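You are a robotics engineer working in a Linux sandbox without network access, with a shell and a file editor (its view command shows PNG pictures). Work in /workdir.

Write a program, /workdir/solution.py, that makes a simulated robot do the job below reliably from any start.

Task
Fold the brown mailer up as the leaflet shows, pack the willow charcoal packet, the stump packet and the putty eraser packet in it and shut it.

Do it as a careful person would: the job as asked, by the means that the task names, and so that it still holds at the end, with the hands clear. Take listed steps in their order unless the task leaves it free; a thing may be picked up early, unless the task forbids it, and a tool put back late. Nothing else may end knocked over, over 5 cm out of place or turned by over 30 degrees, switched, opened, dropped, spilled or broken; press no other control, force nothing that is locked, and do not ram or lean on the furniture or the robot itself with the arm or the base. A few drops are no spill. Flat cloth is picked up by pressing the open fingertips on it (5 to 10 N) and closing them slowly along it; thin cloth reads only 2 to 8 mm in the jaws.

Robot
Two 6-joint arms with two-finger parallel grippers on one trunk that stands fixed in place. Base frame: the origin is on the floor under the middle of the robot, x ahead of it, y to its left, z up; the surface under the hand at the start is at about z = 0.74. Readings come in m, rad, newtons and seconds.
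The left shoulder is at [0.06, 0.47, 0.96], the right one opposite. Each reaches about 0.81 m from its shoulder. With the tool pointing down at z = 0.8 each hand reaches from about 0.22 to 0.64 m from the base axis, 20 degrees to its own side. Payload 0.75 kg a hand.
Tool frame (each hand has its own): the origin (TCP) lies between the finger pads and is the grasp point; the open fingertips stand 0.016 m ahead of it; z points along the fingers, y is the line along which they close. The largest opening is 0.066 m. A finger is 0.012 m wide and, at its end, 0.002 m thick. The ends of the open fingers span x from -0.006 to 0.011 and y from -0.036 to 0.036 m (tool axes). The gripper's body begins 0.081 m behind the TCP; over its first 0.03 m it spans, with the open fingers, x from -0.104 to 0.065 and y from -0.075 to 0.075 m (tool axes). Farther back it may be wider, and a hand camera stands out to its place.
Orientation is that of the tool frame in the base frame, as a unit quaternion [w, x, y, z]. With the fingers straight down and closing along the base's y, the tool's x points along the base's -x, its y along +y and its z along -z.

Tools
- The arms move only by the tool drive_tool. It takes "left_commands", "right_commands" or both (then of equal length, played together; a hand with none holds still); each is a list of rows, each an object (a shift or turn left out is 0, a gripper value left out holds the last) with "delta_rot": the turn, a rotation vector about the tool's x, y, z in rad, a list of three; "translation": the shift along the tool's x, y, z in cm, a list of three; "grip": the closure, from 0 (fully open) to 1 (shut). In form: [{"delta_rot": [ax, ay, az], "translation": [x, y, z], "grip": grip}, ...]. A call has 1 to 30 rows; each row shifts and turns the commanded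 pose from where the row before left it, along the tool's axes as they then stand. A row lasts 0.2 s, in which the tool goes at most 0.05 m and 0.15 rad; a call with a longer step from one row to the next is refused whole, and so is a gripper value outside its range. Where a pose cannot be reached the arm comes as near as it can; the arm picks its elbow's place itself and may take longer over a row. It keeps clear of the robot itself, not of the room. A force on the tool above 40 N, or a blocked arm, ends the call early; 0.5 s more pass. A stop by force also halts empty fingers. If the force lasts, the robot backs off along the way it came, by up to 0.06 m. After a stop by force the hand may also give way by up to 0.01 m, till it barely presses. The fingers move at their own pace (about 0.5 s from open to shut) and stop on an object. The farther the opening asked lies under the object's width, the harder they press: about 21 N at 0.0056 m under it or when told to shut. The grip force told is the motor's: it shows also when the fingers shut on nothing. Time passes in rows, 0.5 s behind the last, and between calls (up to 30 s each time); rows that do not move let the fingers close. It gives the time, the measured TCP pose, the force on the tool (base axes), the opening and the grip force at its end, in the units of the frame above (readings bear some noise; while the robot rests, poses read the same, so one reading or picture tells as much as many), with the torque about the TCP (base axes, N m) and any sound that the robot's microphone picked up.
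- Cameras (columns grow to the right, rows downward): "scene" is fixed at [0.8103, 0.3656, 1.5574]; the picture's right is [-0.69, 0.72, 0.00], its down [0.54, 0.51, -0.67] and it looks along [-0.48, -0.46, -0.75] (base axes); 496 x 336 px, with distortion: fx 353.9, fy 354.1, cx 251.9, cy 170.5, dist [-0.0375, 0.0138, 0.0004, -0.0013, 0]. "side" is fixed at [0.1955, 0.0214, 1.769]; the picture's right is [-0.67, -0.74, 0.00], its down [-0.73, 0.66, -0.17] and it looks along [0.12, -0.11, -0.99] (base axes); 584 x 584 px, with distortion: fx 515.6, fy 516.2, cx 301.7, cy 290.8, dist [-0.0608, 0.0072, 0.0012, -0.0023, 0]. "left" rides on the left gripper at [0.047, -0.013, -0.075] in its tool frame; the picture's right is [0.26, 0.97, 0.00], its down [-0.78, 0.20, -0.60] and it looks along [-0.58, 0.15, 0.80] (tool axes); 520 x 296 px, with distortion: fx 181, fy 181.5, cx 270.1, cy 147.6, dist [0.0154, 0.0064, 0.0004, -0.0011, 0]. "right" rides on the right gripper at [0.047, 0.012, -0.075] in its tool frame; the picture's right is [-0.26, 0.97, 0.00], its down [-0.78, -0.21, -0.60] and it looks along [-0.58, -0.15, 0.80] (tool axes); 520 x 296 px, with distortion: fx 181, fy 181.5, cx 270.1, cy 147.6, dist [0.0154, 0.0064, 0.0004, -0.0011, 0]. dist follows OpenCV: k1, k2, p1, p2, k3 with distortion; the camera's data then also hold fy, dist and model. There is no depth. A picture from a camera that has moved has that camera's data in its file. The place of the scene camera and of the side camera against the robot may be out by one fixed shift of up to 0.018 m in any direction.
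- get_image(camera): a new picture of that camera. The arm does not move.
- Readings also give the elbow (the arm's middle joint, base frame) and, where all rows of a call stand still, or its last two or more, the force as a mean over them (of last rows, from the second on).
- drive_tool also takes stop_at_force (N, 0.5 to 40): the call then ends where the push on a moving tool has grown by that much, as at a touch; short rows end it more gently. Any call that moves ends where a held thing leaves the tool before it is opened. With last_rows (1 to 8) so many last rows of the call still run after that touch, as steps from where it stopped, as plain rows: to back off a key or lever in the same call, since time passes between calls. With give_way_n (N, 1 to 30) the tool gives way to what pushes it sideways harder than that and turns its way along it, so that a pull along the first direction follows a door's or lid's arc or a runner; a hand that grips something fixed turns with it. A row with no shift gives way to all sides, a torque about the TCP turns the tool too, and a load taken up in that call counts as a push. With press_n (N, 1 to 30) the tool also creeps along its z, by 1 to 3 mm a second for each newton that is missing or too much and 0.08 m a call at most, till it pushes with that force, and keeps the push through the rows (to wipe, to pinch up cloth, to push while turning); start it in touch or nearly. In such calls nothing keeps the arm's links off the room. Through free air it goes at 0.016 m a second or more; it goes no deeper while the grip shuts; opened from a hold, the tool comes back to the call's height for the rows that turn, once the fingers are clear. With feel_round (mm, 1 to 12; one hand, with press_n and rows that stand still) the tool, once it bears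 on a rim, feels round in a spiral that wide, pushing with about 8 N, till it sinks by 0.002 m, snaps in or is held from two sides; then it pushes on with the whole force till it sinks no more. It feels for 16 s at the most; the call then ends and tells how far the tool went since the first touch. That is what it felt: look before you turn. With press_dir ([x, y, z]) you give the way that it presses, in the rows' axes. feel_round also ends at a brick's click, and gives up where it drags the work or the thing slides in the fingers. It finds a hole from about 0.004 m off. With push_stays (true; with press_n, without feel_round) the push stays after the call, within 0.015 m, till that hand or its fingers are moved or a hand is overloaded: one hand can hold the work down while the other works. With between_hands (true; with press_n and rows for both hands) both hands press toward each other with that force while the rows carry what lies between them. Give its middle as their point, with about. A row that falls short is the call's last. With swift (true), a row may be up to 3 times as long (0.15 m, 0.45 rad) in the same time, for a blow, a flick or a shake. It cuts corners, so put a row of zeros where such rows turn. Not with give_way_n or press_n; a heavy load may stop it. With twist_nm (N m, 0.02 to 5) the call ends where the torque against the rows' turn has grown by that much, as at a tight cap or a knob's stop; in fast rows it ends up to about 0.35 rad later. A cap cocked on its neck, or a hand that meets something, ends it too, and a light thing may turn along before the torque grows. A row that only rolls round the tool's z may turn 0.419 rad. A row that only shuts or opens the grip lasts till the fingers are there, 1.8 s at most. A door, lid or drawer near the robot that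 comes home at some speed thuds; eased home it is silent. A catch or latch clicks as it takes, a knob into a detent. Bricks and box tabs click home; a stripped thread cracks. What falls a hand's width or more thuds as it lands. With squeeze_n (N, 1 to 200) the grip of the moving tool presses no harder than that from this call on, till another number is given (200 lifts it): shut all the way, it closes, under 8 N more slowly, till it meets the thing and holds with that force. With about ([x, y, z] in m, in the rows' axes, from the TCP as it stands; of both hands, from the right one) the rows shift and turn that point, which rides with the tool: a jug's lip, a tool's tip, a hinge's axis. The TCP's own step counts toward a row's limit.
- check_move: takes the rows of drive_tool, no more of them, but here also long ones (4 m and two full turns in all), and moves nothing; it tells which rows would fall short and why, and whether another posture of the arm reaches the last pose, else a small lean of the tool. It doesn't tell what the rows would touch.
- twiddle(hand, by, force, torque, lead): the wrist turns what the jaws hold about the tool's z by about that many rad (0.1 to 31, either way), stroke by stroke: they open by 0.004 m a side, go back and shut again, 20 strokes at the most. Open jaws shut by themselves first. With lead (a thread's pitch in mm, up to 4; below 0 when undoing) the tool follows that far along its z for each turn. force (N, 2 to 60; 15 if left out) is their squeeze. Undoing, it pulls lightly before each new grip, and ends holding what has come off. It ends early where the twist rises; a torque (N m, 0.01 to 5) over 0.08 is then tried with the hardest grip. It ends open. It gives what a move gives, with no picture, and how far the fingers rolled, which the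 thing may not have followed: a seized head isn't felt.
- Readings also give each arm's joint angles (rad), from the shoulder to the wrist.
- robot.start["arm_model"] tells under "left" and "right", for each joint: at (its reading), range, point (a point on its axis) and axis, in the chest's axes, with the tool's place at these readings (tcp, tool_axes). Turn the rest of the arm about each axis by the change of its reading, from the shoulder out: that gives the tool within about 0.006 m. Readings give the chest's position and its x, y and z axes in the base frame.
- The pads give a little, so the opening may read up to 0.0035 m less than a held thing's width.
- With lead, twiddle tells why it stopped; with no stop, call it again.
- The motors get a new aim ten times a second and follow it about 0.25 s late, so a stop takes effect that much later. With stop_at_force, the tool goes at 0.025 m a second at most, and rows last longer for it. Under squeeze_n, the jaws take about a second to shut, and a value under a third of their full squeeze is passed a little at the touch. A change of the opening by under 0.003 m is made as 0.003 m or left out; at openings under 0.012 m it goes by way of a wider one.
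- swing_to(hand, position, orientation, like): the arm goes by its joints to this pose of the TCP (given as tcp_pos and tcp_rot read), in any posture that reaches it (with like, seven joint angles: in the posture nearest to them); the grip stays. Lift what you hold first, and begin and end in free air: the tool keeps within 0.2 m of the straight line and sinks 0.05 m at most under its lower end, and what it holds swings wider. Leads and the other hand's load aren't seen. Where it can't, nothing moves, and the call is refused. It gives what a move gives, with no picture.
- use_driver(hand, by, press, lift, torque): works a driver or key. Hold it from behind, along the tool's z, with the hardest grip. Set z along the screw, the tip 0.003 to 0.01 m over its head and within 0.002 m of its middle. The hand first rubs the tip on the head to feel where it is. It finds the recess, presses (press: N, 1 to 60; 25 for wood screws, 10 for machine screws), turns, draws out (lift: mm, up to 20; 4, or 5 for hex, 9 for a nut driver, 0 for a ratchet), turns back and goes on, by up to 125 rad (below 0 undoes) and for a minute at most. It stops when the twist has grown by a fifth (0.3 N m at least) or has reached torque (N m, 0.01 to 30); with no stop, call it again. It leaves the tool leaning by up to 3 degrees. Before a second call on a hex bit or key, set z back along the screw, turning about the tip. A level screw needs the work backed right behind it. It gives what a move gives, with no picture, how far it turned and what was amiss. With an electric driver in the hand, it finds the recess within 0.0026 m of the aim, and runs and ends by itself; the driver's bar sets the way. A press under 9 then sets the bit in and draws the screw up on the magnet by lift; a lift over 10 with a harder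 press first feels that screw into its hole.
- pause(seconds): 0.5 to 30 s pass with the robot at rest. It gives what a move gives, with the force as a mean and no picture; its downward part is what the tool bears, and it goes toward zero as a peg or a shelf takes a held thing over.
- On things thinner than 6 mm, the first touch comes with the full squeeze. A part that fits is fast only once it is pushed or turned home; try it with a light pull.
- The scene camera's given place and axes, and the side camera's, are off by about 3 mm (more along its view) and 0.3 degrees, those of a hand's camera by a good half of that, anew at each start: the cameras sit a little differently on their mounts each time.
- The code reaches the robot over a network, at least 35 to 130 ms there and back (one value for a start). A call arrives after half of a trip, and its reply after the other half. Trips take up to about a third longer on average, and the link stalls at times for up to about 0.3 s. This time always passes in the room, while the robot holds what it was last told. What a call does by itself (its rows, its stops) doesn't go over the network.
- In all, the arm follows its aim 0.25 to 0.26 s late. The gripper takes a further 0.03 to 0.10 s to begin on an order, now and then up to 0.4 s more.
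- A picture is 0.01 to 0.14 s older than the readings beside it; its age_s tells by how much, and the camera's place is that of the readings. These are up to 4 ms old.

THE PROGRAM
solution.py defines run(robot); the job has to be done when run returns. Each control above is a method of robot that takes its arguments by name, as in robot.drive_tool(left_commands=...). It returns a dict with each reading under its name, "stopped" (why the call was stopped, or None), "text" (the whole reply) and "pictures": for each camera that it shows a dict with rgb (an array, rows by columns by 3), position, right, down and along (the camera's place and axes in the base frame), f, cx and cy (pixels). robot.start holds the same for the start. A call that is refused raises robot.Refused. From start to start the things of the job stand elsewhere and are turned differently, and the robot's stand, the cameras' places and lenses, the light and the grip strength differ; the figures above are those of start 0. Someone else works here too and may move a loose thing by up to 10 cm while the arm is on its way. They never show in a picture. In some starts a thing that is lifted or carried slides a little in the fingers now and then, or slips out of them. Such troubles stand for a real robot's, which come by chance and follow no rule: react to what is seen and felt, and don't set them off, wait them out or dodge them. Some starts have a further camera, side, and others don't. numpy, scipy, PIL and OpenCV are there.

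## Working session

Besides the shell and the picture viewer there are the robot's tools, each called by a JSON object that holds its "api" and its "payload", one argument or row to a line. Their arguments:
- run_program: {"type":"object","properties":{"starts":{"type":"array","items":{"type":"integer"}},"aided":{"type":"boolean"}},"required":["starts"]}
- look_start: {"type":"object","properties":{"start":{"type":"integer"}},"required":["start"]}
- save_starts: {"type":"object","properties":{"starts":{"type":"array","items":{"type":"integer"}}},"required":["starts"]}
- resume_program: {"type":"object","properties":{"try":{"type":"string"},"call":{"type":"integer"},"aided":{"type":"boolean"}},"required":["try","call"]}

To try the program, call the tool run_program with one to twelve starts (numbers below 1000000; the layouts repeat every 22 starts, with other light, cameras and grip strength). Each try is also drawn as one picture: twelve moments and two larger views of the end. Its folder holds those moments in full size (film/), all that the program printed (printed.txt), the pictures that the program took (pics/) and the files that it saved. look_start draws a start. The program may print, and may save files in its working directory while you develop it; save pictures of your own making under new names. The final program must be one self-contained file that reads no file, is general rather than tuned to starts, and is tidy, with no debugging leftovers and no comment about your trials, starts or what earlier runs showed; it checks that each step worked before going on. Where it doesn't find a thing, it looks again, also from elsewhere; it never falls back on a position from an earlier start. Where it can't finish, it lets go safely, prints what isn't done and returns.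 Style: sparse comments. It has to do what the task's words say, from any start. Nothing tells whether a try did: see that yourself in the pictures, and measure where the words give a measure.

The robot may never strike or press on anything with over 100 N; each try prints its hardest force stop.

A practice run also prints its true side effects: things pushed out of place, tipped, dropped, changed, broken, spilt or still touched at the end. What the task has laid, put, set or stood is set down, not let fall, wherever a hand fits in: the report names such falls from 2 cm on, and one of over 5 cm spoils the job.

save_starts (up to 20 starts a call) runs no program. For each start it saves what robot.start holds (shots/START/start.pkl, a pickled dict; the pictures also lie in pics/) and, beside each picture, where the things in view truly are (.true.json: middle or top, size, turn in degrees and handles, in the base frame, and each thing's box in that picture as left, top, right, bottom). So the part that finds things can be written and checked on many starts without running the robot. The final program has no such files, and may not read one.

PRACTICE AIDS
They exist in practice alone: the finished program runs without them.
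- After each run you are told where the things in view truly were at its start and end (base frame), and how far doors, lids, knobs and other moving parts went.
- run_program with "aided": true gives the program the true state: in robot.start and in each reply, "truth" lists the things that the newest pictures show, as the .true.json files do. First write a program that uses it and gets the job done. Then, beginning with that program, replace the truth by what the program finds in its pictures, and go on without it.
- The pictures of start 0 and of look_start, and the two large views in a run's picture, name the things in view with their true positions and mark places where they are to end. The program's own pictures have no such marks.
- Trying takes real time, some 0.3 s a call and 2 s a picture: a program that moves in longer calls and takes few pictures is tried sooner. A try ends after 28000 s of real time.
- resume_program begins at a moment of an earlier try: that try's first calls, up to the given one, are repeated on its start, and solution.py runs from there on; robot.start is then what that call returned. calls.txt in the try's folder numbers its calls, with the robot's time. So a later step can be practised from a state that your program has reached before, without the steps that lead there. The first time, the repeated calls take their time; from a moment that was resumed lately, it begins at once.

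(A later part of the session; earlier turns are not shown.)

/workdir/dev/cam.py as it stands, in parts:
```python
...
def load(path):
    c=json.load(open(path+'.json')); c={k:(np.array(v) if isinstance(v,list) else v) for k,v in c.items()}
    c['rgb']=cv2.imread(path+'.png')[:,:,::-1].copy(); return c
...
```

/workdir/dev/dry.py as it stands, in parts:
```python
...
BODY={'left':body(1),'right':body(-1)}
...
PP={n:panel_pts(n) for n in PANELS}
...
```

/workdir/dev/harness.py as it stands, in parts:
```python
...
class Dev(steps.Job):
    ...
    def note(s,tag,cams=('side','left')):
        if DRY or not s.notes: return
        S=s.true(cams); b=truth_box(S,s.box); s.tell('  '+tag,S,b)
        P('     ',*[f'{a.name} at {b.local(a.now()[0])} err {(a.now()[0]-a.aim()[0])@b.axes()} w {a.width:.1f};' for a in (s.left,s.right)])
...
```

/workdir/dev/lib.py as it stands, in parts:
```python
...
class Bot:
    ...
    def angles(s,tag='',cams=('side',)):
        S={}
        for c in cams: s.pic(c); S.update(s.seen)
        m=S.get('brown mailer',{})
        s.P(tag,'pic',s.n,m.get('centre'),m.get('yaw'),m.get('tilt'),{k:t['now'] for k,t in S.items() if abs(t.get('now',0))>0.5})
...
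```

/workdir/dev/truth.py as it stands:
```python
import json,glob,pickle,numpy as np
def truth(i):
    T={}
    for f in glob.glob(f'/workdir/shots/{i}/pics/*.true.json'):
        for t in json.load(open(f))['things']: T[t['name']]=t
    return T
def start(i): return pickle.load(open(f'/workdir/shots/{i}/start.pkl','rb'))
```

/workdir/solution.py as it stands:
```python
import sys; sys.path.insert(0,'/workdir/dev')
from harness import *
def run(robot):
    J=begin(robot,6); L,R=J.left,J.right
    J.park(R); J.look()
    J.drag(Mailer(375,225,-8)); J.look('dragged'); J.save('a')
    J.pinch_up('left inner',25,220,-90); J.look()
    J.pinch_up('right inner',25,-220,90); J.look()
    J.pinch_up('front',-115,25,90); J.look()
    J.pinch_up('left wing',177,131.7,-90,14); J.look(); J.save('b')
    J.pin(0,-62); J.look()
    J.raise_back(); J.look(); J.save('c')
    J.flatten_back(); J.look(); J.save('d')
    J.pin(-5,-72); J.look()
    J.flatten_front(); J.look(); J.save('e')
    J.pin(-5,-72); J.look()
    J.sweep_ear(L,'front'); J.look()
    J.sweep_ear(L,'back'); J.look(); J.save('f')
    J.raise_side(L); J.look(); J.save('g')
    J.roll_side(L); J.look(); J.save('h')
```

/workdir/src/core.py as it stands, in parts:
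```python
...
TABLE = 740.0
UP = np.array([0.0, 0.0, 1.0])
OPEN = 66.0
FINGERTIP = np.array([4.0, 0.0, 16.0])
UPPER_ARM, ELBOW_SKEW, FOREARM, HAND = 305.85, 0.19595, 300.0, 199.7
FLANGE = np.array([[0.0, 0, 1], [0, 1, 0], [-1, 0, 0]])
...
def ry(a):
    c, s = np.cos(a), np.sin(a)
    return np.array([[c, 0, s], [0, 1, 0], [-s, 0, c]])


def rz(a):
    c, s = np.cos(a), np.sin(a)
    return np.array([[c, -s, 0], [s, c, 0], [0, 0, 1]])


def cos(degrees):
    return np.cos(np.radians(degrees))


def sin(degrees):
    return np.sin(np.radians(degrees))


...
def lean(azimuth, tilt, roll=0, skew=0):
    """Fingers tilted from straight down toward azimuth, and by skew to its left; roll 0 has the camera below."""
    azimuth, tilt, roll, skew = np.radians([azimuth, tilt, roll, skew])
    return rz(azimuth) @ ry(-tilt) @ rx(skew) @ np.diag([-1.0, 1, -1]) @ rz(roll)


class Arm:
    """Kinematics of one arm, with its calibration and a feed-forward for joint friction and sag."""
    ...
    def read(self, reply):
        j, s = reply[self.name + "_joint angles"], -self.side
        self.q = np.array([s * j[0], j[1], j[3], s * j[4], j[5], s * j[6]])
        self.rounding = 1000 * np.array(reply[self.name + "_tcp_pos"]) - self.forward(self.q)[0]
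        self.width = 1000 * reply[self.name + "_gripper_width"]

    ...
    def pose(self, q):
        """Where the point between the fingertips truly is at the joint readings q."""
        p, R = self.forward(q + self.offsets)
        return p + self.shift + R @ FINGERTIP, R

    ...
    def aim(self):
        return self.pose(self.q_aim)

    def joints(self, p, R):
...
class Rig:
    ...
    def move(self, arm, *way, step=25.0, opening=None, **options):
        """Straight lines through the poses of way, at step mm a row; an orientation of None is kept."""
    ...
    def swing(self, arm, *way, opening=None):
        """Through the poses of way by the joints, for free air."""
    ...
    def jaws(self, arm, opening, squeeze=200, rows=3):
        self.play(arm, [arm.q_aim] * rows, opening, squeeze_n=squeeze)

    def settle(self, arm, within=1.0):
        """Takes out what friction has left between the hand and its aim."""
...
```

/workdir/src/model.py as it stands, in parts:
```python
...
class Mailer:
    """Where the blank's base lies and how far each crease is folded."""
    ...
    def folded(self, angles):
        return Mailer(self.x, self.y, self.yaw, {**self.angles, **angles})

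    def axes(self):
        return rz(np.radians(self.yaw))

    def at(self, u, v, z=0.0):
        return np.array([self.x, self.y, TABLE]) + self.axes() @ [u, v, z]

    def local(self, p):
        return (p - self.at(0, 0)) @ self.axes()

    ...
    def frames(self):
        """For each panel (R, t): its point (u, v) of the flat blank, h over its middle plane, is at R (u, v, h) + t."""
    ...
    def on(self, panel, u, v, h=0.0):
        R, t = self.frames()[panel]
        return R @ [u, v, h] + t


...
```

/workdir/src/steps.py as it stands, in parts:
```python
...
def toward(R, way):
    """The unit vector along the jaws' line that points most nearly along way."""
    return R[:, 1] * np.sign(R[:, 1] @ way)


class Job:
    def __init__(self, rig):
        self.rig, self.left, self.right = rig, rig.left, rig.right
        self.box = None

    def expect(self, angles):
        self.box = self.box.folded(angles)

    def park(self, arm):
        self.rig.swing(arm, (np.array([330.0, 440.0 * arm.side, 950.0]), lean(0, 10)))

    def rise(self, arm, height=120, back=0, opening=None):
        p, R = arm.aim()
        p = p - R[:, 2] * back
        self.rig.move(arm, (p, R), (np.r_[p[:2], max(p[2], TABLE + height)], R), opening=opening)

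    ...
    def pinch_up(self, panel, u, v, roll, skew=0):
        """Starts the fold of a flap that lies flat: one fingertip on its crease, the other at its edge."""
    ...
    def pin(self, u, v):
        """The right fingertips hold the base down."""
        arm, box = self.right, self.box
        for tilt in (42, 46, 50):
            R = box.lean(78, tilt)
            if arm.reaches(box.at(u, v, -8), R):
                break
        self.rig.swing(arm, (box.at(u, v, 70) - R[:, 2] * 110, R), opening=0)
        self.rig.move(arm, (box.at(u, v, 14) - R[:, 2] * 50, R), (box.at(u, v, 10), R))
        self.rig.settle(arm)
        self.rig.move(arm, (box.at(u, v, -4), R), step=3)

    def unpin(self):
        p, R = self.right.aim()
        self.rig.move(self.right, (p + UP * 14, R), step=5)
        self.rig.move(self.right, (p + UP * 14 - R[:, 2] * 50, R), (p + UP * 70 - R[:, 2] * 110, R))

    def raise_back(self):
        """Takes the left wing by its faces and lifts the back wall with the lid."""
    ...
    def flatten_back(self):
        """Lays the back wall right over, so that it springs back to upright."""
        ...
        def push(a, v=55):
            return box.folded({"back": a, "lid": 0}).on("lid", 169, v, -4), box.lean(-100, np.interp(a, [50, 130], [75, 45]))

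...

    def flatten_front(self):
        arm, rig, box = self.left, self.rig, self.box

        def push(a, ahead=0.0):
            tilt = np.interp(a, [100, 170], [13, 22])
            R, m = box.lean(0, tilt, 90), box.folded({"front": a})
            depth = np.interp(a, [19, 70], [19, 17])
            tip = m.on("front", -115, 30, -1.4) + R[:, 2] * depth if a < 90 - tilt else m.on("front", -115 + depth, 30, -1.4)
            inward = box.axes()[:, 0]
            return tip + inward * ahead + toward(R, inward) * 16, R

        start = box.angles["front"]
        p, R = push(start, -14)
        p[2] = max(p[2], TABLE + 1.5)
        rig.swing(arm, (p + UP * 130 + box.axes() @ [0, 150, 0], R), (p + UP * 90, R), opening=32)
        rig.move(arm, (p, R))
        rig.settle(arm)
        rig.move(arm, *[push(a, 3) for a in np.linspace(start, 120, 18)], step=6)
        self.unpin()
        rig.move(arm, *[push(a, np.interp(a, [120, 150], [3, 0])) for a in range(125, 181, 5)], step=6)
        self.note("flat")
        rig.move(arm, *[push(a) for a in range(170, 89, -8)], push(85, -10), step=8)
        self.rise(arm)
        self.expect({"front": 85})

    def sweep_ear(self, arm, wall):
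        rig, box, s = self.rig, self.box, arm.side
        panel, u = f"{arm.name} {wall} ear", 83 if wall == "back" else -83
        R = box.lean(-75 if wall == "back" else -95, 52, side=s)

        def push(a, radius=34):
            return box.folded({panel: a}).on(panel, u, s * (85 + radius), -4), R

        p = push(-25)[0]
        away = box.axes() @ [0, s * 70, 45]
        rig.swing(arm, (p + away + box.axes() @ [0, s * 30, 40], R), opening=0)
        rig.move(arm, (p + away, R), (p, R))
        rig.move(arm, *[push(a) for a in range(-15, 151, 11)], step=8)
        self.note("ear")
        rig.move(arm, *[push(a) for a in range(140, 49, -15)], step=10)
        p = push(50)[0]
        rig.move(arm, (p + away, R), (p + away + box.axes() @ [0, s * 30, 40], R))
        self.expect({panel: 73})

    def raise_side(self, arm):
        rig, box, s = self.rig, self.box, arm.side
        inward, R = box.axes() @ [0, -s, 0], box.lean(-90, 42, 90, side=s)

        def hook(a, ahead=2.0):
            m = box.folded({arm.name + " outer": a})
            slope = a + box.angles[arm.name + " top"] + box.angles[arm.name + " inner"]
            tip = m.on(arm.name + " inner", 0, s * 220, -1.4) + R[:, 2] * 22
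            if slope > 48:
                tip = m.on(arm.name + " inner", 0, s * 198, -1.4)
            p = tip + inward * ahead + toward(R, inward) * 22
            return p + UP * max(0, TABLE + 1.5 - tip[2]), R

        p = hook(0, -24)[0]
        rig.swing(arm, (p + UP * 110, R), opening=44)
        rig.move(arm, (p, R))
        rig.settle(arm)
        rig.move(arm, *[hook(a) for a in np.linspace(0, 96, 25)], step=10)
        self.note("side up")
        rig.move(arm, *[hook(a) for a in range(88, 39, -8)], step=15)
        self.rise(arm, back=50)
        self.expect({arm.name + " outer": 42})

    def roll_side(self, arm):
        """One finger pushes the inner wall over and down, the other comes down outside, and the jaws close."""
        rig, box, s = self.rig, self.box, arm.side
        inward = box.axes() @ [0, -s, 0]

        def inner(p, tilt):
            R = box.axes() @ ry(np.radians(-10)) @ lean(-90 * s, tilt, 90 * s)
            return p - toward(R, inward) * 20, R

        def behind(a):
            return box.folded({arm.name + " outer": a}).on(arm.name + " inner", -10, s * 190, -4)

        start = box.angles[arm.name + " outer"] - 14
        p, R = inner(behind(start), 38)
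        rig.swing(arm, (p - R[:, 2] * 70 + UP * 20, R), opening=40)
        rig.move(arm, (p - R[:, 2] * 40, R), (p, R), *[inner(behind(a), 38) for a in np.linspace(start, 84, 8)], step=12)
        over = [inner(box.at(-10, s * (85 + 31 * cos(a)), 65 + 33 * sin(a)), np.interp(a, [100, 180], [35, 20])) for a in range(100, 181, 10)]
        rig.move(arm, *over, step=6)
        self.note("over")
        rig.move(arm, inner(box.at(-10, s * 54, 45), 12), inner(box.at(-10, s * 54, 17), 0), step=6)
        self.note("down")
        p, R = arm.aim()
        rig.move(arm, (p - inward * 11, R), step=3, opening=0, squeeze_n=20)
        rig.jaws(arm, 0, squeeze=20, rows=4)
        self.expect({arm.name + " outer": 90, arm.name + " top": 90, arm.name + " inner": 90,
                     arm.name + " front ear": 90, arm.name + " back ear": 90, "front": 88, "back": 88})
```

```bash
cd /workdir && sed -i 's/box.lean(-100, np.interp(a, \[50, 130\], \[75, 45\]))/box.lean(-90, np.interp(a, [50, 130], [75, 45]))/' src/steps.py && python3 dev/dry.py 6 2>&1 | grep -v '^ ' | tail -n +7 | cut -c1-700
```

```text
12 raise_back  | leaflet -10 [172. 128.  19.]; roll 14  | touches left wing
13 flatten_back  | table 9 cam; leaflet 18 [160. 170.  46.]; roll 19 ; rail>left wing 17 [160.  55.  46.] | touches left wing,lid
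13 flatten_back/unpin  | q4 17  | touches base
14 pin  | q4 15 ; rail>right wing 2 [ -5. -72.  -1.] | touches base,right outer
15 flatten_front  | hand 1 [-29.  30.  51.]; platform 0 [-106.   30.    6.]; q4 20  | touches front,base
15 flatten_front/unpin  | hand 1 [ -5. -72.   5.]; q4 14 ; rail>right wing 2 [ -5. -72.   5.] | touches base,right outer
16 pin  | hand 16 [ -14. -113.   71.]; q4 15 ; rail>right wing 2 [ -5. -72.  -1.]; cam>right front ear 16 [ -5. -72.  -4.] | touches base,right outer
17 sweep_ear  | roll 15 ; rail>left wing 2 [-25.  67.  35.] | touches left front ear
18 sweep_ear  | lump>left wing 11 [34. 58. 35.]; rail>left wing 2 [29. 62. 35.]; lump>tuck 19 [34. 58. 35.] | touches left back ear,left wing
19 raise_side  |  | touches left inner
20 roll_side  | cam>left wing 12 [-9. 73. 58.] | touches left inner,left front ear
time 219
Traceback (most recent call last):
core.Trouble: the left arm cannot reach [376. 299. 775.] with its joints at [-0.4  0.3  2.2 -0.2  0.5  3.1]
```

```bash
cd /workdir && python3 - <<'E'
p='/workdir/src/steps.py'; s=open(p).read()
s=s.replace('R = box.lean(78, tilt)','R = box.lean(70, tilt)')
a=s.index('    def flatten_front'); b=s.index('    def sweep_ear')
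s=s[:a]+'''    def flatten_front(self):
        arm, rig, box = self.left, self.rig, self.box
        inward = box.axes()[:, 0]

        def push(a, ahead, opening):
            tilt = np.interp(a, [90, 170], [11, 22])
            R, m = box.lean(0, tilt, -90), box.folded({"front": a})
            tip = m.on("front", -115, 40, -1.4) + R[:, 2] * 18 if a < 90 - tilt else m.on("front", -97, 40, -1.4)
            return tip + inward * ahead + toward(R, inward) * opening / 2, R

        start = box.angles["front"]
        p, R = push(start, -9, OPEN)
        p[2] = max(p[2], TABLE + 8)
        rig.swing(arm, (p + UP * 130 + box.axes() @ [0, 150, 0], R), (p + UP * 90, R), opening=OPEN)
        rig.move(arm, (p, R))
        rig.settle(arm)
        rig.move(arm, *[push(a, 3, OPEN) for a in np.linspace(start, 80, 13)], step=6)
        rig.move(arm, push(80, 3, 20), step=8, opening=20)
        rig.move(arm, *[push(a, 3, 20) for a in range(85, 121, 5)], step=6)
        self.unpin()
        rig.move(arm, *[push(a, np.interp(a, [120, 150], [3, 0]), 20) for a in range(125, 181, 5)], step=6)
        self.note("flat")
        rig.move(arm, *[push(a, 0, 20) for a in range(170, 89, -8)], push(85, -10, 20), step=8)
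        self.rise(arm)
        self.expect({"front": 85})

'''+s[b:]
s=s.replace('R = box.lean(-75 if wall == "back" else -95, 52, side=s)','R = box.lean(-68 if wall == "back" else -84, 54, side=s)')
s=s.replace('R = box.axes() @ ry(np.radians(-10)) @ lean(-90 * s, tilt, 90 * s)','R = box.lean(-90, tilt, -90, 34, side=s)')
s=s.replace('-10, s * 190, -4)','12, s * 190, -4)').replace('box.at(-10, s *','box.at(12, s *')
open(p,'w').write(s)
E
sed -i 's/J.pin(-5,-72)/J.pin(6,-72)/' solution.py
python3 dev/dry.py 6 2>&1 | grep -v '^ ' | tail -n +7 | cut -c1-700
```

```text
12 raise_back  | leaflet -10 [172. 128.  19.]; roll 14  | touches left wing
13 flatten_back  | table 9 cam; leaflet 18 [160. 170.  46.]; roll 19 ; rail>left wing 17 [160.  55.  46.] | touches left wing,lid
13 flatten_back/unpin  | q4 15  | touches base
14 pin  | q4 14 ; rail>right wing 6 [  6. -72.   7.] | touches base,right outer
15 flatten_front  | q4 17 ; roll 14  | touches front,base
15 flatten_front/unpin  | q4 14 ; rail>right wing 5 [  6. -72.   5.] | touches base,right outer
16 pin  | q4 14 ; rail>right wing 6 [  6. -72.   7.]; cam>right front ear 9 [  6. -72.  -4.]; rail>right front ear 13 [  6. -72.  -4.] | touches base,right outer
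17 sweep_ear  | roll 11 ; rail>left wing 3 [-25.  67.  35.] | touches left front ear,front
18 sweep_ear  | roll 20 ; cam>left inner 19 [ 72. 114.  31.]; rail>left wing 2 [29. 62. 35.]; lump>left wing 19 [34. 58. 35.] | touches left back ear,left front ear
19 raise_side  |  | touches left inner
20 roll_side  | q4 17 ; rail>left inner 5 [12. 73. 58.] | touches left inner,left back ear
time 234
Traceback (most recent call last):
core.Trouble: the left arm cannot reach [397. 296. 781.] with its joints at [-0.5  0.3  2.4  3.   0.2  2.9]
```

```bash
cd /workdir && python3 - <<'E'
p='/workdir/src/steps.py'; s=open(p).read()
s=s.replace('R = box.lean(-90, tilt, -90, 34, side=s)','R = box.lean(-90, tilt, 90, self.skew, side=s)')
s=s.replace('12, s * 190, -4)','-15, s * 190, -4)').replace('box.at(12, s *','box.at(-15, s *').replace("class Job:\n","class Job:\n    skew = 3\n\n")
open(p,'w').write(s)
E
cat > dev/feas.py <<'E'
"reach feasibility of single ops over stations"
import sys,pickle; sys.path[:0]=['/workdir/src','/workdir/dev']
import harness; harness.DRY=True
from harness import *
st=pickle.load(open('/workdir/shots/6/start.pkl','rb'))
class R0(Rig):
    def __init__(s): s.left,s.right=Arm('left',st),Arm('right',st); s.Q=[]
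    def play(s,arm,joints,opening=None,**k): s.Q+=[(arm,q) for q in joints]; arm.q_aim=joints[-1]; arm.q=joints[-1]; arm.rounding=0
    def swing(s,arm,*way,opening=None): s.play(arm,[arm.joints(*w) for w in way])
def test(op,x,y,yaw,ang):
    J=Dev(R0()); J.box=Mailer(x,y,yaw).folded(ang); J.unpin=lambda:None
    try: op(J)
    except Trouble as e: return '   --   '
    Q=np.array([q for a,q in J.rig.Q]); d=np.degrees
    return '%2d,%2d,%2d'%(min(99,d(Q[:,4].min())),min(99,174-d(abs(Q[:,[3,5]]).max())),min(99,d(1.21-Q[:,1].max())))
def table(name,op,ang,xs=(375,),ys=(120,160,200,225,250,280),yaws=(-30,-20,-10,0,10,20)):
    for x in xs:
        print(name,'x',x,'(q4 min, roll margin, q1 margin); cols yaw',yaws)
        for y in ys: print('  ',y,'  '.join(test(op,x,y,w,ang) for w in yaws))
UPW={'front':85,'back':85,'left inner':19,'right inner':19}
if __name__=='__main__':
    table('roll L',lambda J:J.roll_side(J.left),{**UPW,'left outer':42})
    table('ears L',lambda J:(J.sweep_ear(J.left,'front'),J.sweep_ear(J.left,'back')),UPW)
    table('raise L',lambda J:J.raise_side(J.left),UPW)
    table('ears R',lambda J:(J.sweep_ear(J.right,'front'),J.sweep_ear(J.right,'back')),UPW)
    table('raise R',lambda J:J.raise_side(J.right),UPW)
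    table('roll R',lambda J:J.roll_side(J.right),{**UPW,'right outer':42},ys=(60,100,120,140,160,180))
    table('pin',lambda J:J.pin(6,-72),UPW)
    table('back',lambda J:(J.pinch_up('left wing',177,131.7,-90,14),J.raise_back(),J.flatten_back()),{})
    table('front',lambda J:(J.pinch_up('front',-115,25,90),J.flatten_front()),{})
    table('pinch R',lambda J:J.pinch_up('right inner',25,-220,90),{})
    table('pinch L',lambda J:J.pinch_up('left inner',25,220,-90),{})
E
python3 dev/feas.py
```

```text
roll L x 375 (q4 min, roll margin, q1 margin); cols yaw (-30, -20, -10, 0, 10, 20)
   120    --        --        --        --        --        --   
   160    --        --        --        --        --        --   
   200    --        --        --        --        --        --   
   225    --        --        --        --        --        --   
   250 34, 1,30     --        --        --        --        --   
   280 32, 6,29     --        --        --        --        --   
ears L x 375 (q4 min, roll margin, q1 margin); cols yaw (-30, -20, -10, 0, 10, 20)
   120 54,26,21  48,20,26  43,13,31  40, 3,35     --        --   
   160 57,23,22  51,19,27  46,11,32  43, 2,36     --        --   
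   200 59,21,22  53,17,28  49,11,32  46, 2,36     --        --   
   225 61,20,23  55,17,28  50,11,32  47, 2,36     --        --   
   250 63,19,23  57,16,27  52,11,32  49, 3,36     --        --   
   280 65,18,22  59,16,27  54,11,31  51, 5,35     --        --   
raise L x 375 (q4 min, roll margin, q1 margin); cols yaw (-30, -20, -10, 0, 10, 20)
   120 68,22,21  60,19,28  51,16,35  42,14,40  32,11,44  23, 9,47
   160 70,26,21  62,23,28  53,21,35  45,18,40  36,16,45  27,14,47
   200 72,30,21  64,28,28  56,25,34  48,23,39  40,20,44  31,18,47
   225 73,33,20  66,30,27  58,28,33  51,25,39  43,23,44  34,21,47
   250 74,35,20  67,32,26  60,30,33  53,27,38  46,25,43  37,23,46
   280 76,38,19  70,35,25  63,33,31  56,30,37  49,28,42  41,25,46
ears R x 375 (q4 min, roll margin, q1 margin); cols yaw (-30, -20, -10, 0, 10, 20)
   120 17,14,24     --        --     15,23,22  23,35,18  33,44,11
   160 15,23,19     --        --     10,28,17  20,41,14  32,50, 5
   200 14,34,12     --        --      7,35,11  19,48, 7     --   
   225 14,43, 8     --        --      7,39, 7  19,53, 2     --   
   250 16,53, 2     --        --      7,45, 1     --        --   
   280    --        --        --        --        --        --   
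raise R x 375 (q4 min, roll margin, q1 margin); cols yaw (-30, -20, -10, 0, 10, 20)
   120    --        --        --        --        --        --   
   160    --        --        --        --        --        --   
   200    --        --        --        --        --        --   
   225  6,52,14     --        --        --        --        --   
   250    --        --        --        --        --        --   
   280    --        --        --        --        --        --   
roll R x 375 (q4 min, roll margin, q1 margin); cols yaw (-30, -20, -10, 0, 10, 20)
   60    --        --        --        --        --        --   
   100  7,43, 8     --        --        --        --        --   
   120  8,57, 1     --        --        --        --        --   
   140    --        --        --        --        --        --   
   160    --        --        --        --        --        --   
   180    --        --        --        --        --        --   
pin x 375 (q4 min, roll margin, q1 margin); cols yaw (-30, -20, -10, 0, 10, 20)
   120 18,77,21   9,79,22     --     10,88,20  20,87,18  31,86,14
   160 22,93,16  12,99,17     --     12,99,16  22,99,13  33,96, 8
   200 28,99, 9  18,99,11  12,99,11  15,99,10  25,99, 6  37,99, 0
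   225 32,99, 4  22,99, 6  16,99, 7  19,99, 5  28,99, 1     --   
   250    --     21,99, 2  21,99, 1  15,99, 1     --        --   
   280    --        --        --        --        --        --   
back x 375 (q4 min, roll margin, q1 margin); cols yaw (-30, -20, -10, 0, 10, 20)
   120    --        --        --        --        --        --   
   160    --        --        --        --        --        --   
   200    --        --     38,14, 1  33, 5, 5     --        --   
   225    --        --     37,15, 1  32, 6, 8     --        --   
   250    --        --        --     32, 7, 9     --        --   
   280    --        --        --     31, 9, 7  27, 0,14     --   
front x 375 (q4 min, roll margin, q1 margin); cols yaw (-30, -20, -10, 0, 10, 20)
   120 16,49, 5  19,27, 7  23,11,10     --        --        --   
   160 12,54,11  14,28,12  19,10,14     --        --        --   
   200  8,64,15  10,29,16  15, 8,18     --        --        --   
   225    --      8,30,18  12, 6,19     --        --        --   
   250    --        --     10, 3,21     --        --        --   
   280    --        --        --        --        --        --   
pinch R x 375 (q4 min, roll margin, q1 margin); cols yaw (-30, -20, -10, 0, 10, 20)
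   120    --        --        --        --        --        --   
   160 46,99,11  42,99, 3     --        --        --        --   
   200 44,99,19  41,99,13  37,93, 7     --        --        --   
   225 42,99,23  40,99,18  36,93,13  32,86, 7     --        --   
   250 41,99,27  39,99,22  36,92,17  32,85,13  27,77, 8  22,66, 3
   280 39,99,29  38,99,26  35,93,22  32,85,18  28,77,14  23,67,10
pinch L x 375 (q4 min, roll margin, q1 margin); cols yaw (-30, -20, -10, 0, 10, 20)
   120 50,99,17  45,99,18  40,99,18  34,99,19  28,99,19  23,99,20
   160 47,99,21  43,99,21  38,99,22  33,99,22  27,99,23  22,99,24
   200 44,99,24  42,99,25  37,99,25  33,99,25  27,99,26  22,99,26
   225 43,99,26  40,99,26  37,99,27  32,99,27  28,99,28  22,99,28
   250 41,99,28  39,99,28  36,99,28  32,99,29  28,99,29  22,99,29
   280 39,99,29  38,99,30  36,99,30  32,99,30  28,99,30  23,99,31
```

```bash
cd /workdir && python3 - <<'E'
p='/workdir/src/steps.py'; s=open(p).read()
s=s.replace('''class Job:
    skew = 3

''','''# How each hand is held for a step: azimuth, tilt, roll and skew, as for the left side of the blank.
ATTITUDE = {
    "left": {"front ear": (-84, 54, 0), "back ear": (-68, 54, 0), "side": (-90, 42, -90), "roll": (90, 3, -15), "hold": (40, 180)},
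    "right": {"front ear": (-84, 54, 0), "back ear": (-68, 54, 0), "side": (-90, 42, -90), "roll": (-90, 32, 12), "hold": (42, 0)},
}


class Job:
''')
s=s.replace('R = box.lean(-68 if wall == "back" else -84, 54, side=s)','R = box.lean(*ATTITUDE[arm.name][wall + " ear"], side=s)')
s=s.replace('box.lean(-90, 42, 90, side=s)','box.lean(*ATTITUDE[arm.name]["side"], side=s)')
a=s.index('    def roll_side')
s=s[:a]+'''    def roll_side(self, arm):
        """One finger pushes the inner wall over and down, the other comes down outside, and the jaws close."""
        rig, box, s = self.rig, self.box, arm.side
        inward = box.axes() @ [0, -s, 0]
        roll, skew, u = ATTITUDE[arm.name]["roll"]

        def inner(p, tilt, opening=48):
            R = box.lean(-90, tilt, roll, skew, side=s)
            return p - toward(R, inward) * opening / 2, R

        def behind(a):
            return box.folded({arm.name + " outer": a}).on(arm.name + " inner", u, s * 200, -8)

        start = box.angles[arm.name + " outer"]
        p, R = inner(behind(start) - inward * 30, 14)
        rig.swing(arm, (p + UP * 70, R), opening=48)
        rig.move(arm, (p, R), *[inner(behind(a), 14) for a in np.linspace(start, 84, 8)], step=10)
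        over = [inner(box.at(u, s * (85 + 31 * cos(a)), 65 + 37 * sin(a)), np.interp(a, [100, 180], [14, 8])) for a in range(100, 181, 10)]
        rig.move(arm, *over, step=6)
        self.note("over")
        rig.move(arm, inner(box.at(u, s * 54, 48), 4), step=6)
        rig.move(arm, inner(box.at(u, s * 55, 44), 4, 37), step=3, opening=37)
        rig.move(arm, inner(box.at(u, s * 56, 17), 0, 37), step=6)
        self.note("down")
        rig.move(arm, inner(box.at(u, s * 80, 17), 0, 10), step=2.5, opening=0, squeeze_n=20)
        rig.jaws(arm, 0, squeeze=20, rows=3)
        self.expect({arm.name + " outer": 90, arm.name + " top": 90, arm.name + " inner": 90,
                     arm.name + " front ear": 90, arm.name + " back ear": 90, "front": 88, "back": 88})
        self.note("shut")
        rig.jaws(arm, 30)
        self.rise(arm, back=70)

    def hold(self, arm):
        """Takes the front wall by its faces."""
        rig, box = self.rig, self.box
        tilt, roll = ATTITUDE[arm.name]["hold"]
        R = box.lean(-90, tilt, roll, side=arm.side)
        p = box.at(-52.5, 42 * arm.side, 46)
        rig.swing(arm, (p - R[:, 2] * 60 + UP * 50, R), opening=36)
        rig.move(arm, (p - R[:, 2] * 40, R), (p, R), step=15)
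        rig.settle(arm)
        rig.jaws(arm, 0, rows=4)
        self.expect({"front": 90})

    def let_go(self, arm):
        self.rig.jaws(arm, 36)
        p, R = arm.aim()
        self.rig.move(arm, (p - R[:, 2] * 40, R), (p - R[:, 2] * 60 + UP * 50, R))

    def shift(self, arm, x, y, yaw):
        """Slides the box, which the arm holds, over the table."""
        box, (p, R) = self.box, arm.aim()
        grip, way = box.local(p), []
        for t in np.linspace(0, 1, 5)[1:]:
            self.box = Mailer(box.x + t * (x - box.x), box.y + t * (y - box.y), box.yaw + t * (yaw - box.yaw), box.angles)
            way.append((self.box.at(*grip), self.box.axes() @ box.axes().T @ R))
        self.rig.move(arm, *way, step=10)
'''
s=s.replace('R, m = box.lean(0, tilt, -90), box.folded({"front": a})','R, m = box.lean(0, tilt, *ATTITUDE["left"]["front"]), box.folded({"front": a})').replace('"hold": (40, 180)}','"hold": (40, 180), "front": (90, -25)}')
open(p,'w').write(s)
E
cat > dev/search.py <<'E'
"search hand attitudes for an op: kinematic margins over stations, then clearances"
import sys,pickle,itertools; sys.path[:0]=['/workdir/src','/workdir/dev']
from feas import *
import dry,steps
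from dry import BODY,PP,KD,fingers
def margins(op,x,y,yaw,ang):
    J=Dev(R0()); J.box=Mailer(x,y,yaw).folded(ang); J.unpin=lambda:None; b=J.box
    try: op(J)
    except Trouble as e: return None
    Q=np.array([q for a,q in J.rig.Q]); d=np.degrees
    return (d(Q[:,4].min())-8,174-d(abs(Q[:,[3,5]]).max()),3*d(1.21-Q[:,1].max()),124-d(Q[:,4].max())),J.rig.Q,b
def clear(Q,b,skip):
    F=b.frames(); N=[n for n in F if n not in skip for _ in PP[n]]; T=KD(np.vstack([PP[n]@F[n][0].T+F[n][1] for n in F if n not in skip])); best=(99,'')
    for a,q in Q[::2]:
        p,R=a.pose(q); X=BODY[a.name][0][::2]@R.T+p; d,i=T.query(X,distance_upper_bound=40); j=d.argmin()
        if d[j]<best[0]: best=(d[j],BODY[a.name][1][::2][j]+'>'+N[i[j]])
        if X[:,2].min()-TABLE<best[0]: best=(X[:,2].min()-TABLE,'table')
        pl=np.hypot(np.maximum(X[:,0]-177,0),np.maximum(X[:,2]-833,0)).min()
        if pl<best[0]: best=(pl,'platform')
    return best
def search(arm,key,op,cands,stations,ang,skip=(),top=6):
    out=[]
    for c in cands:
        steps.ATTITUDE[arm][key]=c; M=[]
        for s in stations:
            m=margins(op,*s,ang)
            if m is None: break
            M.append(m)
        else:
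            k=np.min([m[0] for m in M],0); cl=clear(M[0][1],M[0][2],skip) if k.min()>4 else (0,''); out.append((min(k.min(),cl[0]),c,k,cl))
    out.sort(key=lambda t:-t[0]); print(arm,key,len(out))
    for o in out[:top]: print('   %.0f'%o[0],o[1],o[2].round(),'%.0f'%o[3][0],o[3][1])
    if out: steps.ATTITUDE[arm][key]=out[0][1]
pr=lambda *a:list(itertools.product(*a))
E
cat > /tmp/s.py <<'E'
import sys; sys.path[:0]=['/workdir/dev']
from search import *
S1=[(375,225,-5),(350,270,-8),(375,250,0)]; S2=[(370,110,3),(370,110,-3),(370,200,0),(340,225,-5)]; S3=[(370,110,3),(370,110,-3),(340,165,5)]
U={**UPW,'left wing':20}
search('left','front',lambda J:J.flatten_front(),pr((90,-90),(-35,-25,-15,15,25,35)),S1,{'back':85,'front':19,'left wing':20,'left inner':19},('front','left front ear','right front ear'))
for h in ('left','right'):
    for w in ('front','back'):
        search(h,w+' ear',lambda J:J.sweep_ear(getattr(J,h),w),pr(range(-110,-54,11),(46,52,58),range(-60,61,20)),S2,U,(f'{h} {w} ear',),4)
    search(h,'side',lambda J:J.raise_side(getattr(J,h)),pr((-90,),(35,42),(90,-90),(-20,-10,0,10,20,30)),S2,U,(h+' outer',h+' top',h+' inner'),4)
    search(h,'roll',lambda J:J.roll_side(getattr(J,h)),pr((90,-90),(-5,0,5,10,20,27,34,41),(-15,0,12)),S3,{**U,h+' outer':42},(h+' outer',h+' top',h+' inner'),4)
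    search(h,'hold',lambda J:J.hold(getattr(J,h)),pr((20,30,35,40,45,50),(0,180)),S1+S2 if h=='left' else S2,U,(),4)
E
time python3 /tmp/s.py
```

```text
left front 5
   21 (90, 15) [ 21. 107. 122.  67.] 23 platform
   18 (90, 25) [ 34. 119. 107.  57.] 18 rail>lid
   11 (90, 35) [ 44. 123.  90.  48.] 11 rail>lid
   2 (-90, -25) [ 10.  50. 135.  65.] 2 rail>left wing
   1 (-90, -35) [ 22.  59. 124.  58.] 1 rail>left wing
left front ear 66
   19 (-77, 52, -20) [ 34.  19. 123.  55.] 20 platform
   17 (-66, 46, -20) [ 22.  18. 136.  63.] 17 platform
   16 (-77, 46, -20) [ 25.  25. 131.  58.] 16 rail>left wing
   14 (-88, 58, -20) [ 43.  19. 107.  46.] 14 rail>left wing
left back ear 93
   6 (-110, 52, 60) [50.  7. 70. 33.] 6 rail>left wing
   5 (-99, 52, 60) [43.  5. 82. 40.] 6 rail>left wing
   4 (-88, 52, 60) [37.  4. 92. 47.] 7 rail>left wing
   4 (-77, 52, 60) [ 32.   4. 101.  54.] 6 rail>left wing
left side 16
   26 (-90, 42, -90, 0) [ 31.  98. 117.  54.] 26 lump>tuck
   21 (-90, 35, -90, 0) [ 29. 105. 124.  58.] 21 lump>tuck
   18 (-90, 42, -90, 10) [ 18.  77. 124.  61.] 37 lump>tuck
   18 (-90, 42, 90, 10) [ 18.  22. 125.  61.] 35 table
left roll 15
   1 (-90, 10, -15) [ 15. 108. 125.  74.] 1 lump>lid
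   1 (-90, 0, 12) [ 30. 130. 107.  62.] 1 rail>left wing
   1 (-90, 5, 12) [ 24. 123. 112.  68.] 1 lump>left wing
   1 (-90, 10, 0) [ 16. 111. 121.  73.] 1 lump>left wing
left hold 12
   21 (40, 180) [ 22.  83. 138.  60.] 21 rail>left wing
   21 (45, 180) [ 27.  74. 132.  57.] 21 rail>left wing
   20 (45, 0) [ 27.  21. 135.  57.] 20 rail>left wing
   20 (40, 0) [ 22.  27. 139.  60.] 20 rail>left wing
right front ear 47
   9 (-88, 58, -20) [ 9. 31. 43. 78.] 12 cam>right inner
   9 (-88, 58, 0) [ 9. 16. 43. 78.] 9 cam>right inner
   7 (-88, 52, -20) [ 7. 45. 44. 82.] 12 rail>right wing
   7 (-88, 52, 0) [ 7. 25. 44. 83.] 10 rail>right wing
right back ear 49
   2 (-99, 52, 20) [23. 31.  6. 64.] 2 rail>right wing
   2 (-88, 58, 0) [13. 35. 23. 72.] 2 rail>right wing
   2 (-99, 52, 40) [23. 11.  6. 65.] 2 rail>right wing
   2 (-88, 46, 0) [14. 62. 19. 77.] 2 rail>right wing
right side 5
   15 (-90, 42, -90, -10) [ 25. 101.  15.  62.] 17 rail>tuck
   12 (-90, 35, -90, 0) [ 12. 103.  24.  66.] 21 lump>tuck
   12 (-90, 42, -90, 0) [12. 85. 44. 79.] 26 lump>tuck
   -1 (-90, 42, -90, 10) [-1. 50. 56. 91.] 0 
right roll 22
   20 (-90, 41, -15) [20. 35. 23. 57.] 26 platform
   19 (-90, 41, 0) [19. 36. 19. 58.] 20 cam>front
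   15 (90, 20, -15) [16. 54. 15. 49.] 30 platform
   14 (-90, 34, -15) [14. 50. 23. 57.] 31 cam>front
right hold 10
   19 (35, 0) [ 19. 108.  24.  78.] 37 cam>right front ear
   18 (35, 180) [18. 20. 29. 79.] 39 rail>right wing
   16 (30, 180) [23. 16. 17. 70.] 39 rail>right wing
   15 (40, 0) [15. 93. 33. 86.] 31 cam>right front ear
real	0m14.333s
user	0m14.380s
sys	0m0.056s
```

```bash
cd /workdir && cat > /tmp/s.py <<'E'
import sys; sys.path[:0]=['/workdir/dev']
from search import *
import core
a=Arm('left',st)
def raw(p,R):
    w=p-R@FINGERTIP-R[:,2]*HAND-a.shoulder; d=np.linalg.norm(w); q0=np.arctan2(w[1],w[0])
    q1=np.arctan2(np.hypot(w[0],w[1]),w[2])-ELBOW_SKEW-np.arccos((UPPER_ARM**2+d*d-FOREARM**2)/(2*UPPER_ARM*d)); q2=np.pi+ELBOW_SKEW-np.arccos((UPPER_ARM**2+FOREARM**2-d*d)/(2*UPPER_ARM*FOREARM))
    M=(rz(q0)@ry(q1+q2-np.pi/2)).T@R@FLANGE.T
    return np.degrees([q0,q1,q2,np.arctan2(M[1,0],-M[2,0]),np.arccos(M[0,0]),np.arctan2(M[0,1],M[0,2])])
for st_ in ((370,110,0),(370,110,15),(420,60,0)):
  b=Mailer(*st_)
  for v,z,t in ((210,100,14),(110,100,14),(78,65,8),(85,17,0)):
    print(st_,v,z,t,[raw(b.at(-15,v,z),b.lean(-90,t,90,k)).round()[3:] for k in (0,10)])
E
python3 /tmp/s.py
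```

```text
(370, 110, 0) 210 100 14 [array([-19.,  44., 175.]), array([-18.,  31., 172.])]
(370, 110, 0) 110 100 14 [array([-17.,  44., 157.]), array([ -9.,  31., 148.])]
(370, 110, 0) 78 65 8 [array([ -9.,  43., 145.]), array([  3.,  32., 132.])]
(370, 110, 0) 85 17 0 [array([  0.,  43., 137.]), array([ 14.,  33., 122.])]
(370, 110, 15) 210 100 14 [array([-18.,  36., 152.]), array([ -4.,  26., 134.])]
(370, 110, 15) 110 100 14 [array([-13.,  38., 135.]), array([  4.,  29., 115.])]
(370, 110, 15) 78 65 8 [array([ -6.,  40., 125.]), array([ 10.,  33., 106.])]
(370, 110, 15) 85 17 0 [array([  0.,  41., 119.]), array([ 16.,  36., 101.])]
(420, 60, 0) 210 100 14 [array([-17.,  48., 168.]), array([-14.,  34., 163.])]
(420, 60, 0) 110 100 14 [array([-15.,  49., 153.]), array([ -7.,  37., 145.])]
(420, 60, 0) 78 65 8 [array([ -8.,  51., 143.]), array([  2.,  40., 133.])]
(420, 60, 0) 85 17 0 [array([  0.,  52., 136.]), array([ 11.,  42., 125.])]
```

```bash
cd /workdir; ls; ls dev src runs
```

```text
dev
pics
runs
shots
solution.py
src
start0
v
dev:
__pycache__
blank.py
cal1.pkl
cal1.py
cal2.py
cal3.py
cam.py
dry.py
feas.py
harness.py
kin.py
lib.py
mont.py
search.py
servo1.py
servo2.py
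servoD.pkl
truth.py

runs:
003_start0
004_start3
004_start6
005_start6
006_start6
007_start6
008_start6
009_start6
010_start6
011_start6
012_start6
013_start6
014_start6
015_start6
016_start6
017_start6
018_start6
019_start6
020_start6

src:
core.py
model.py
steps.py
```

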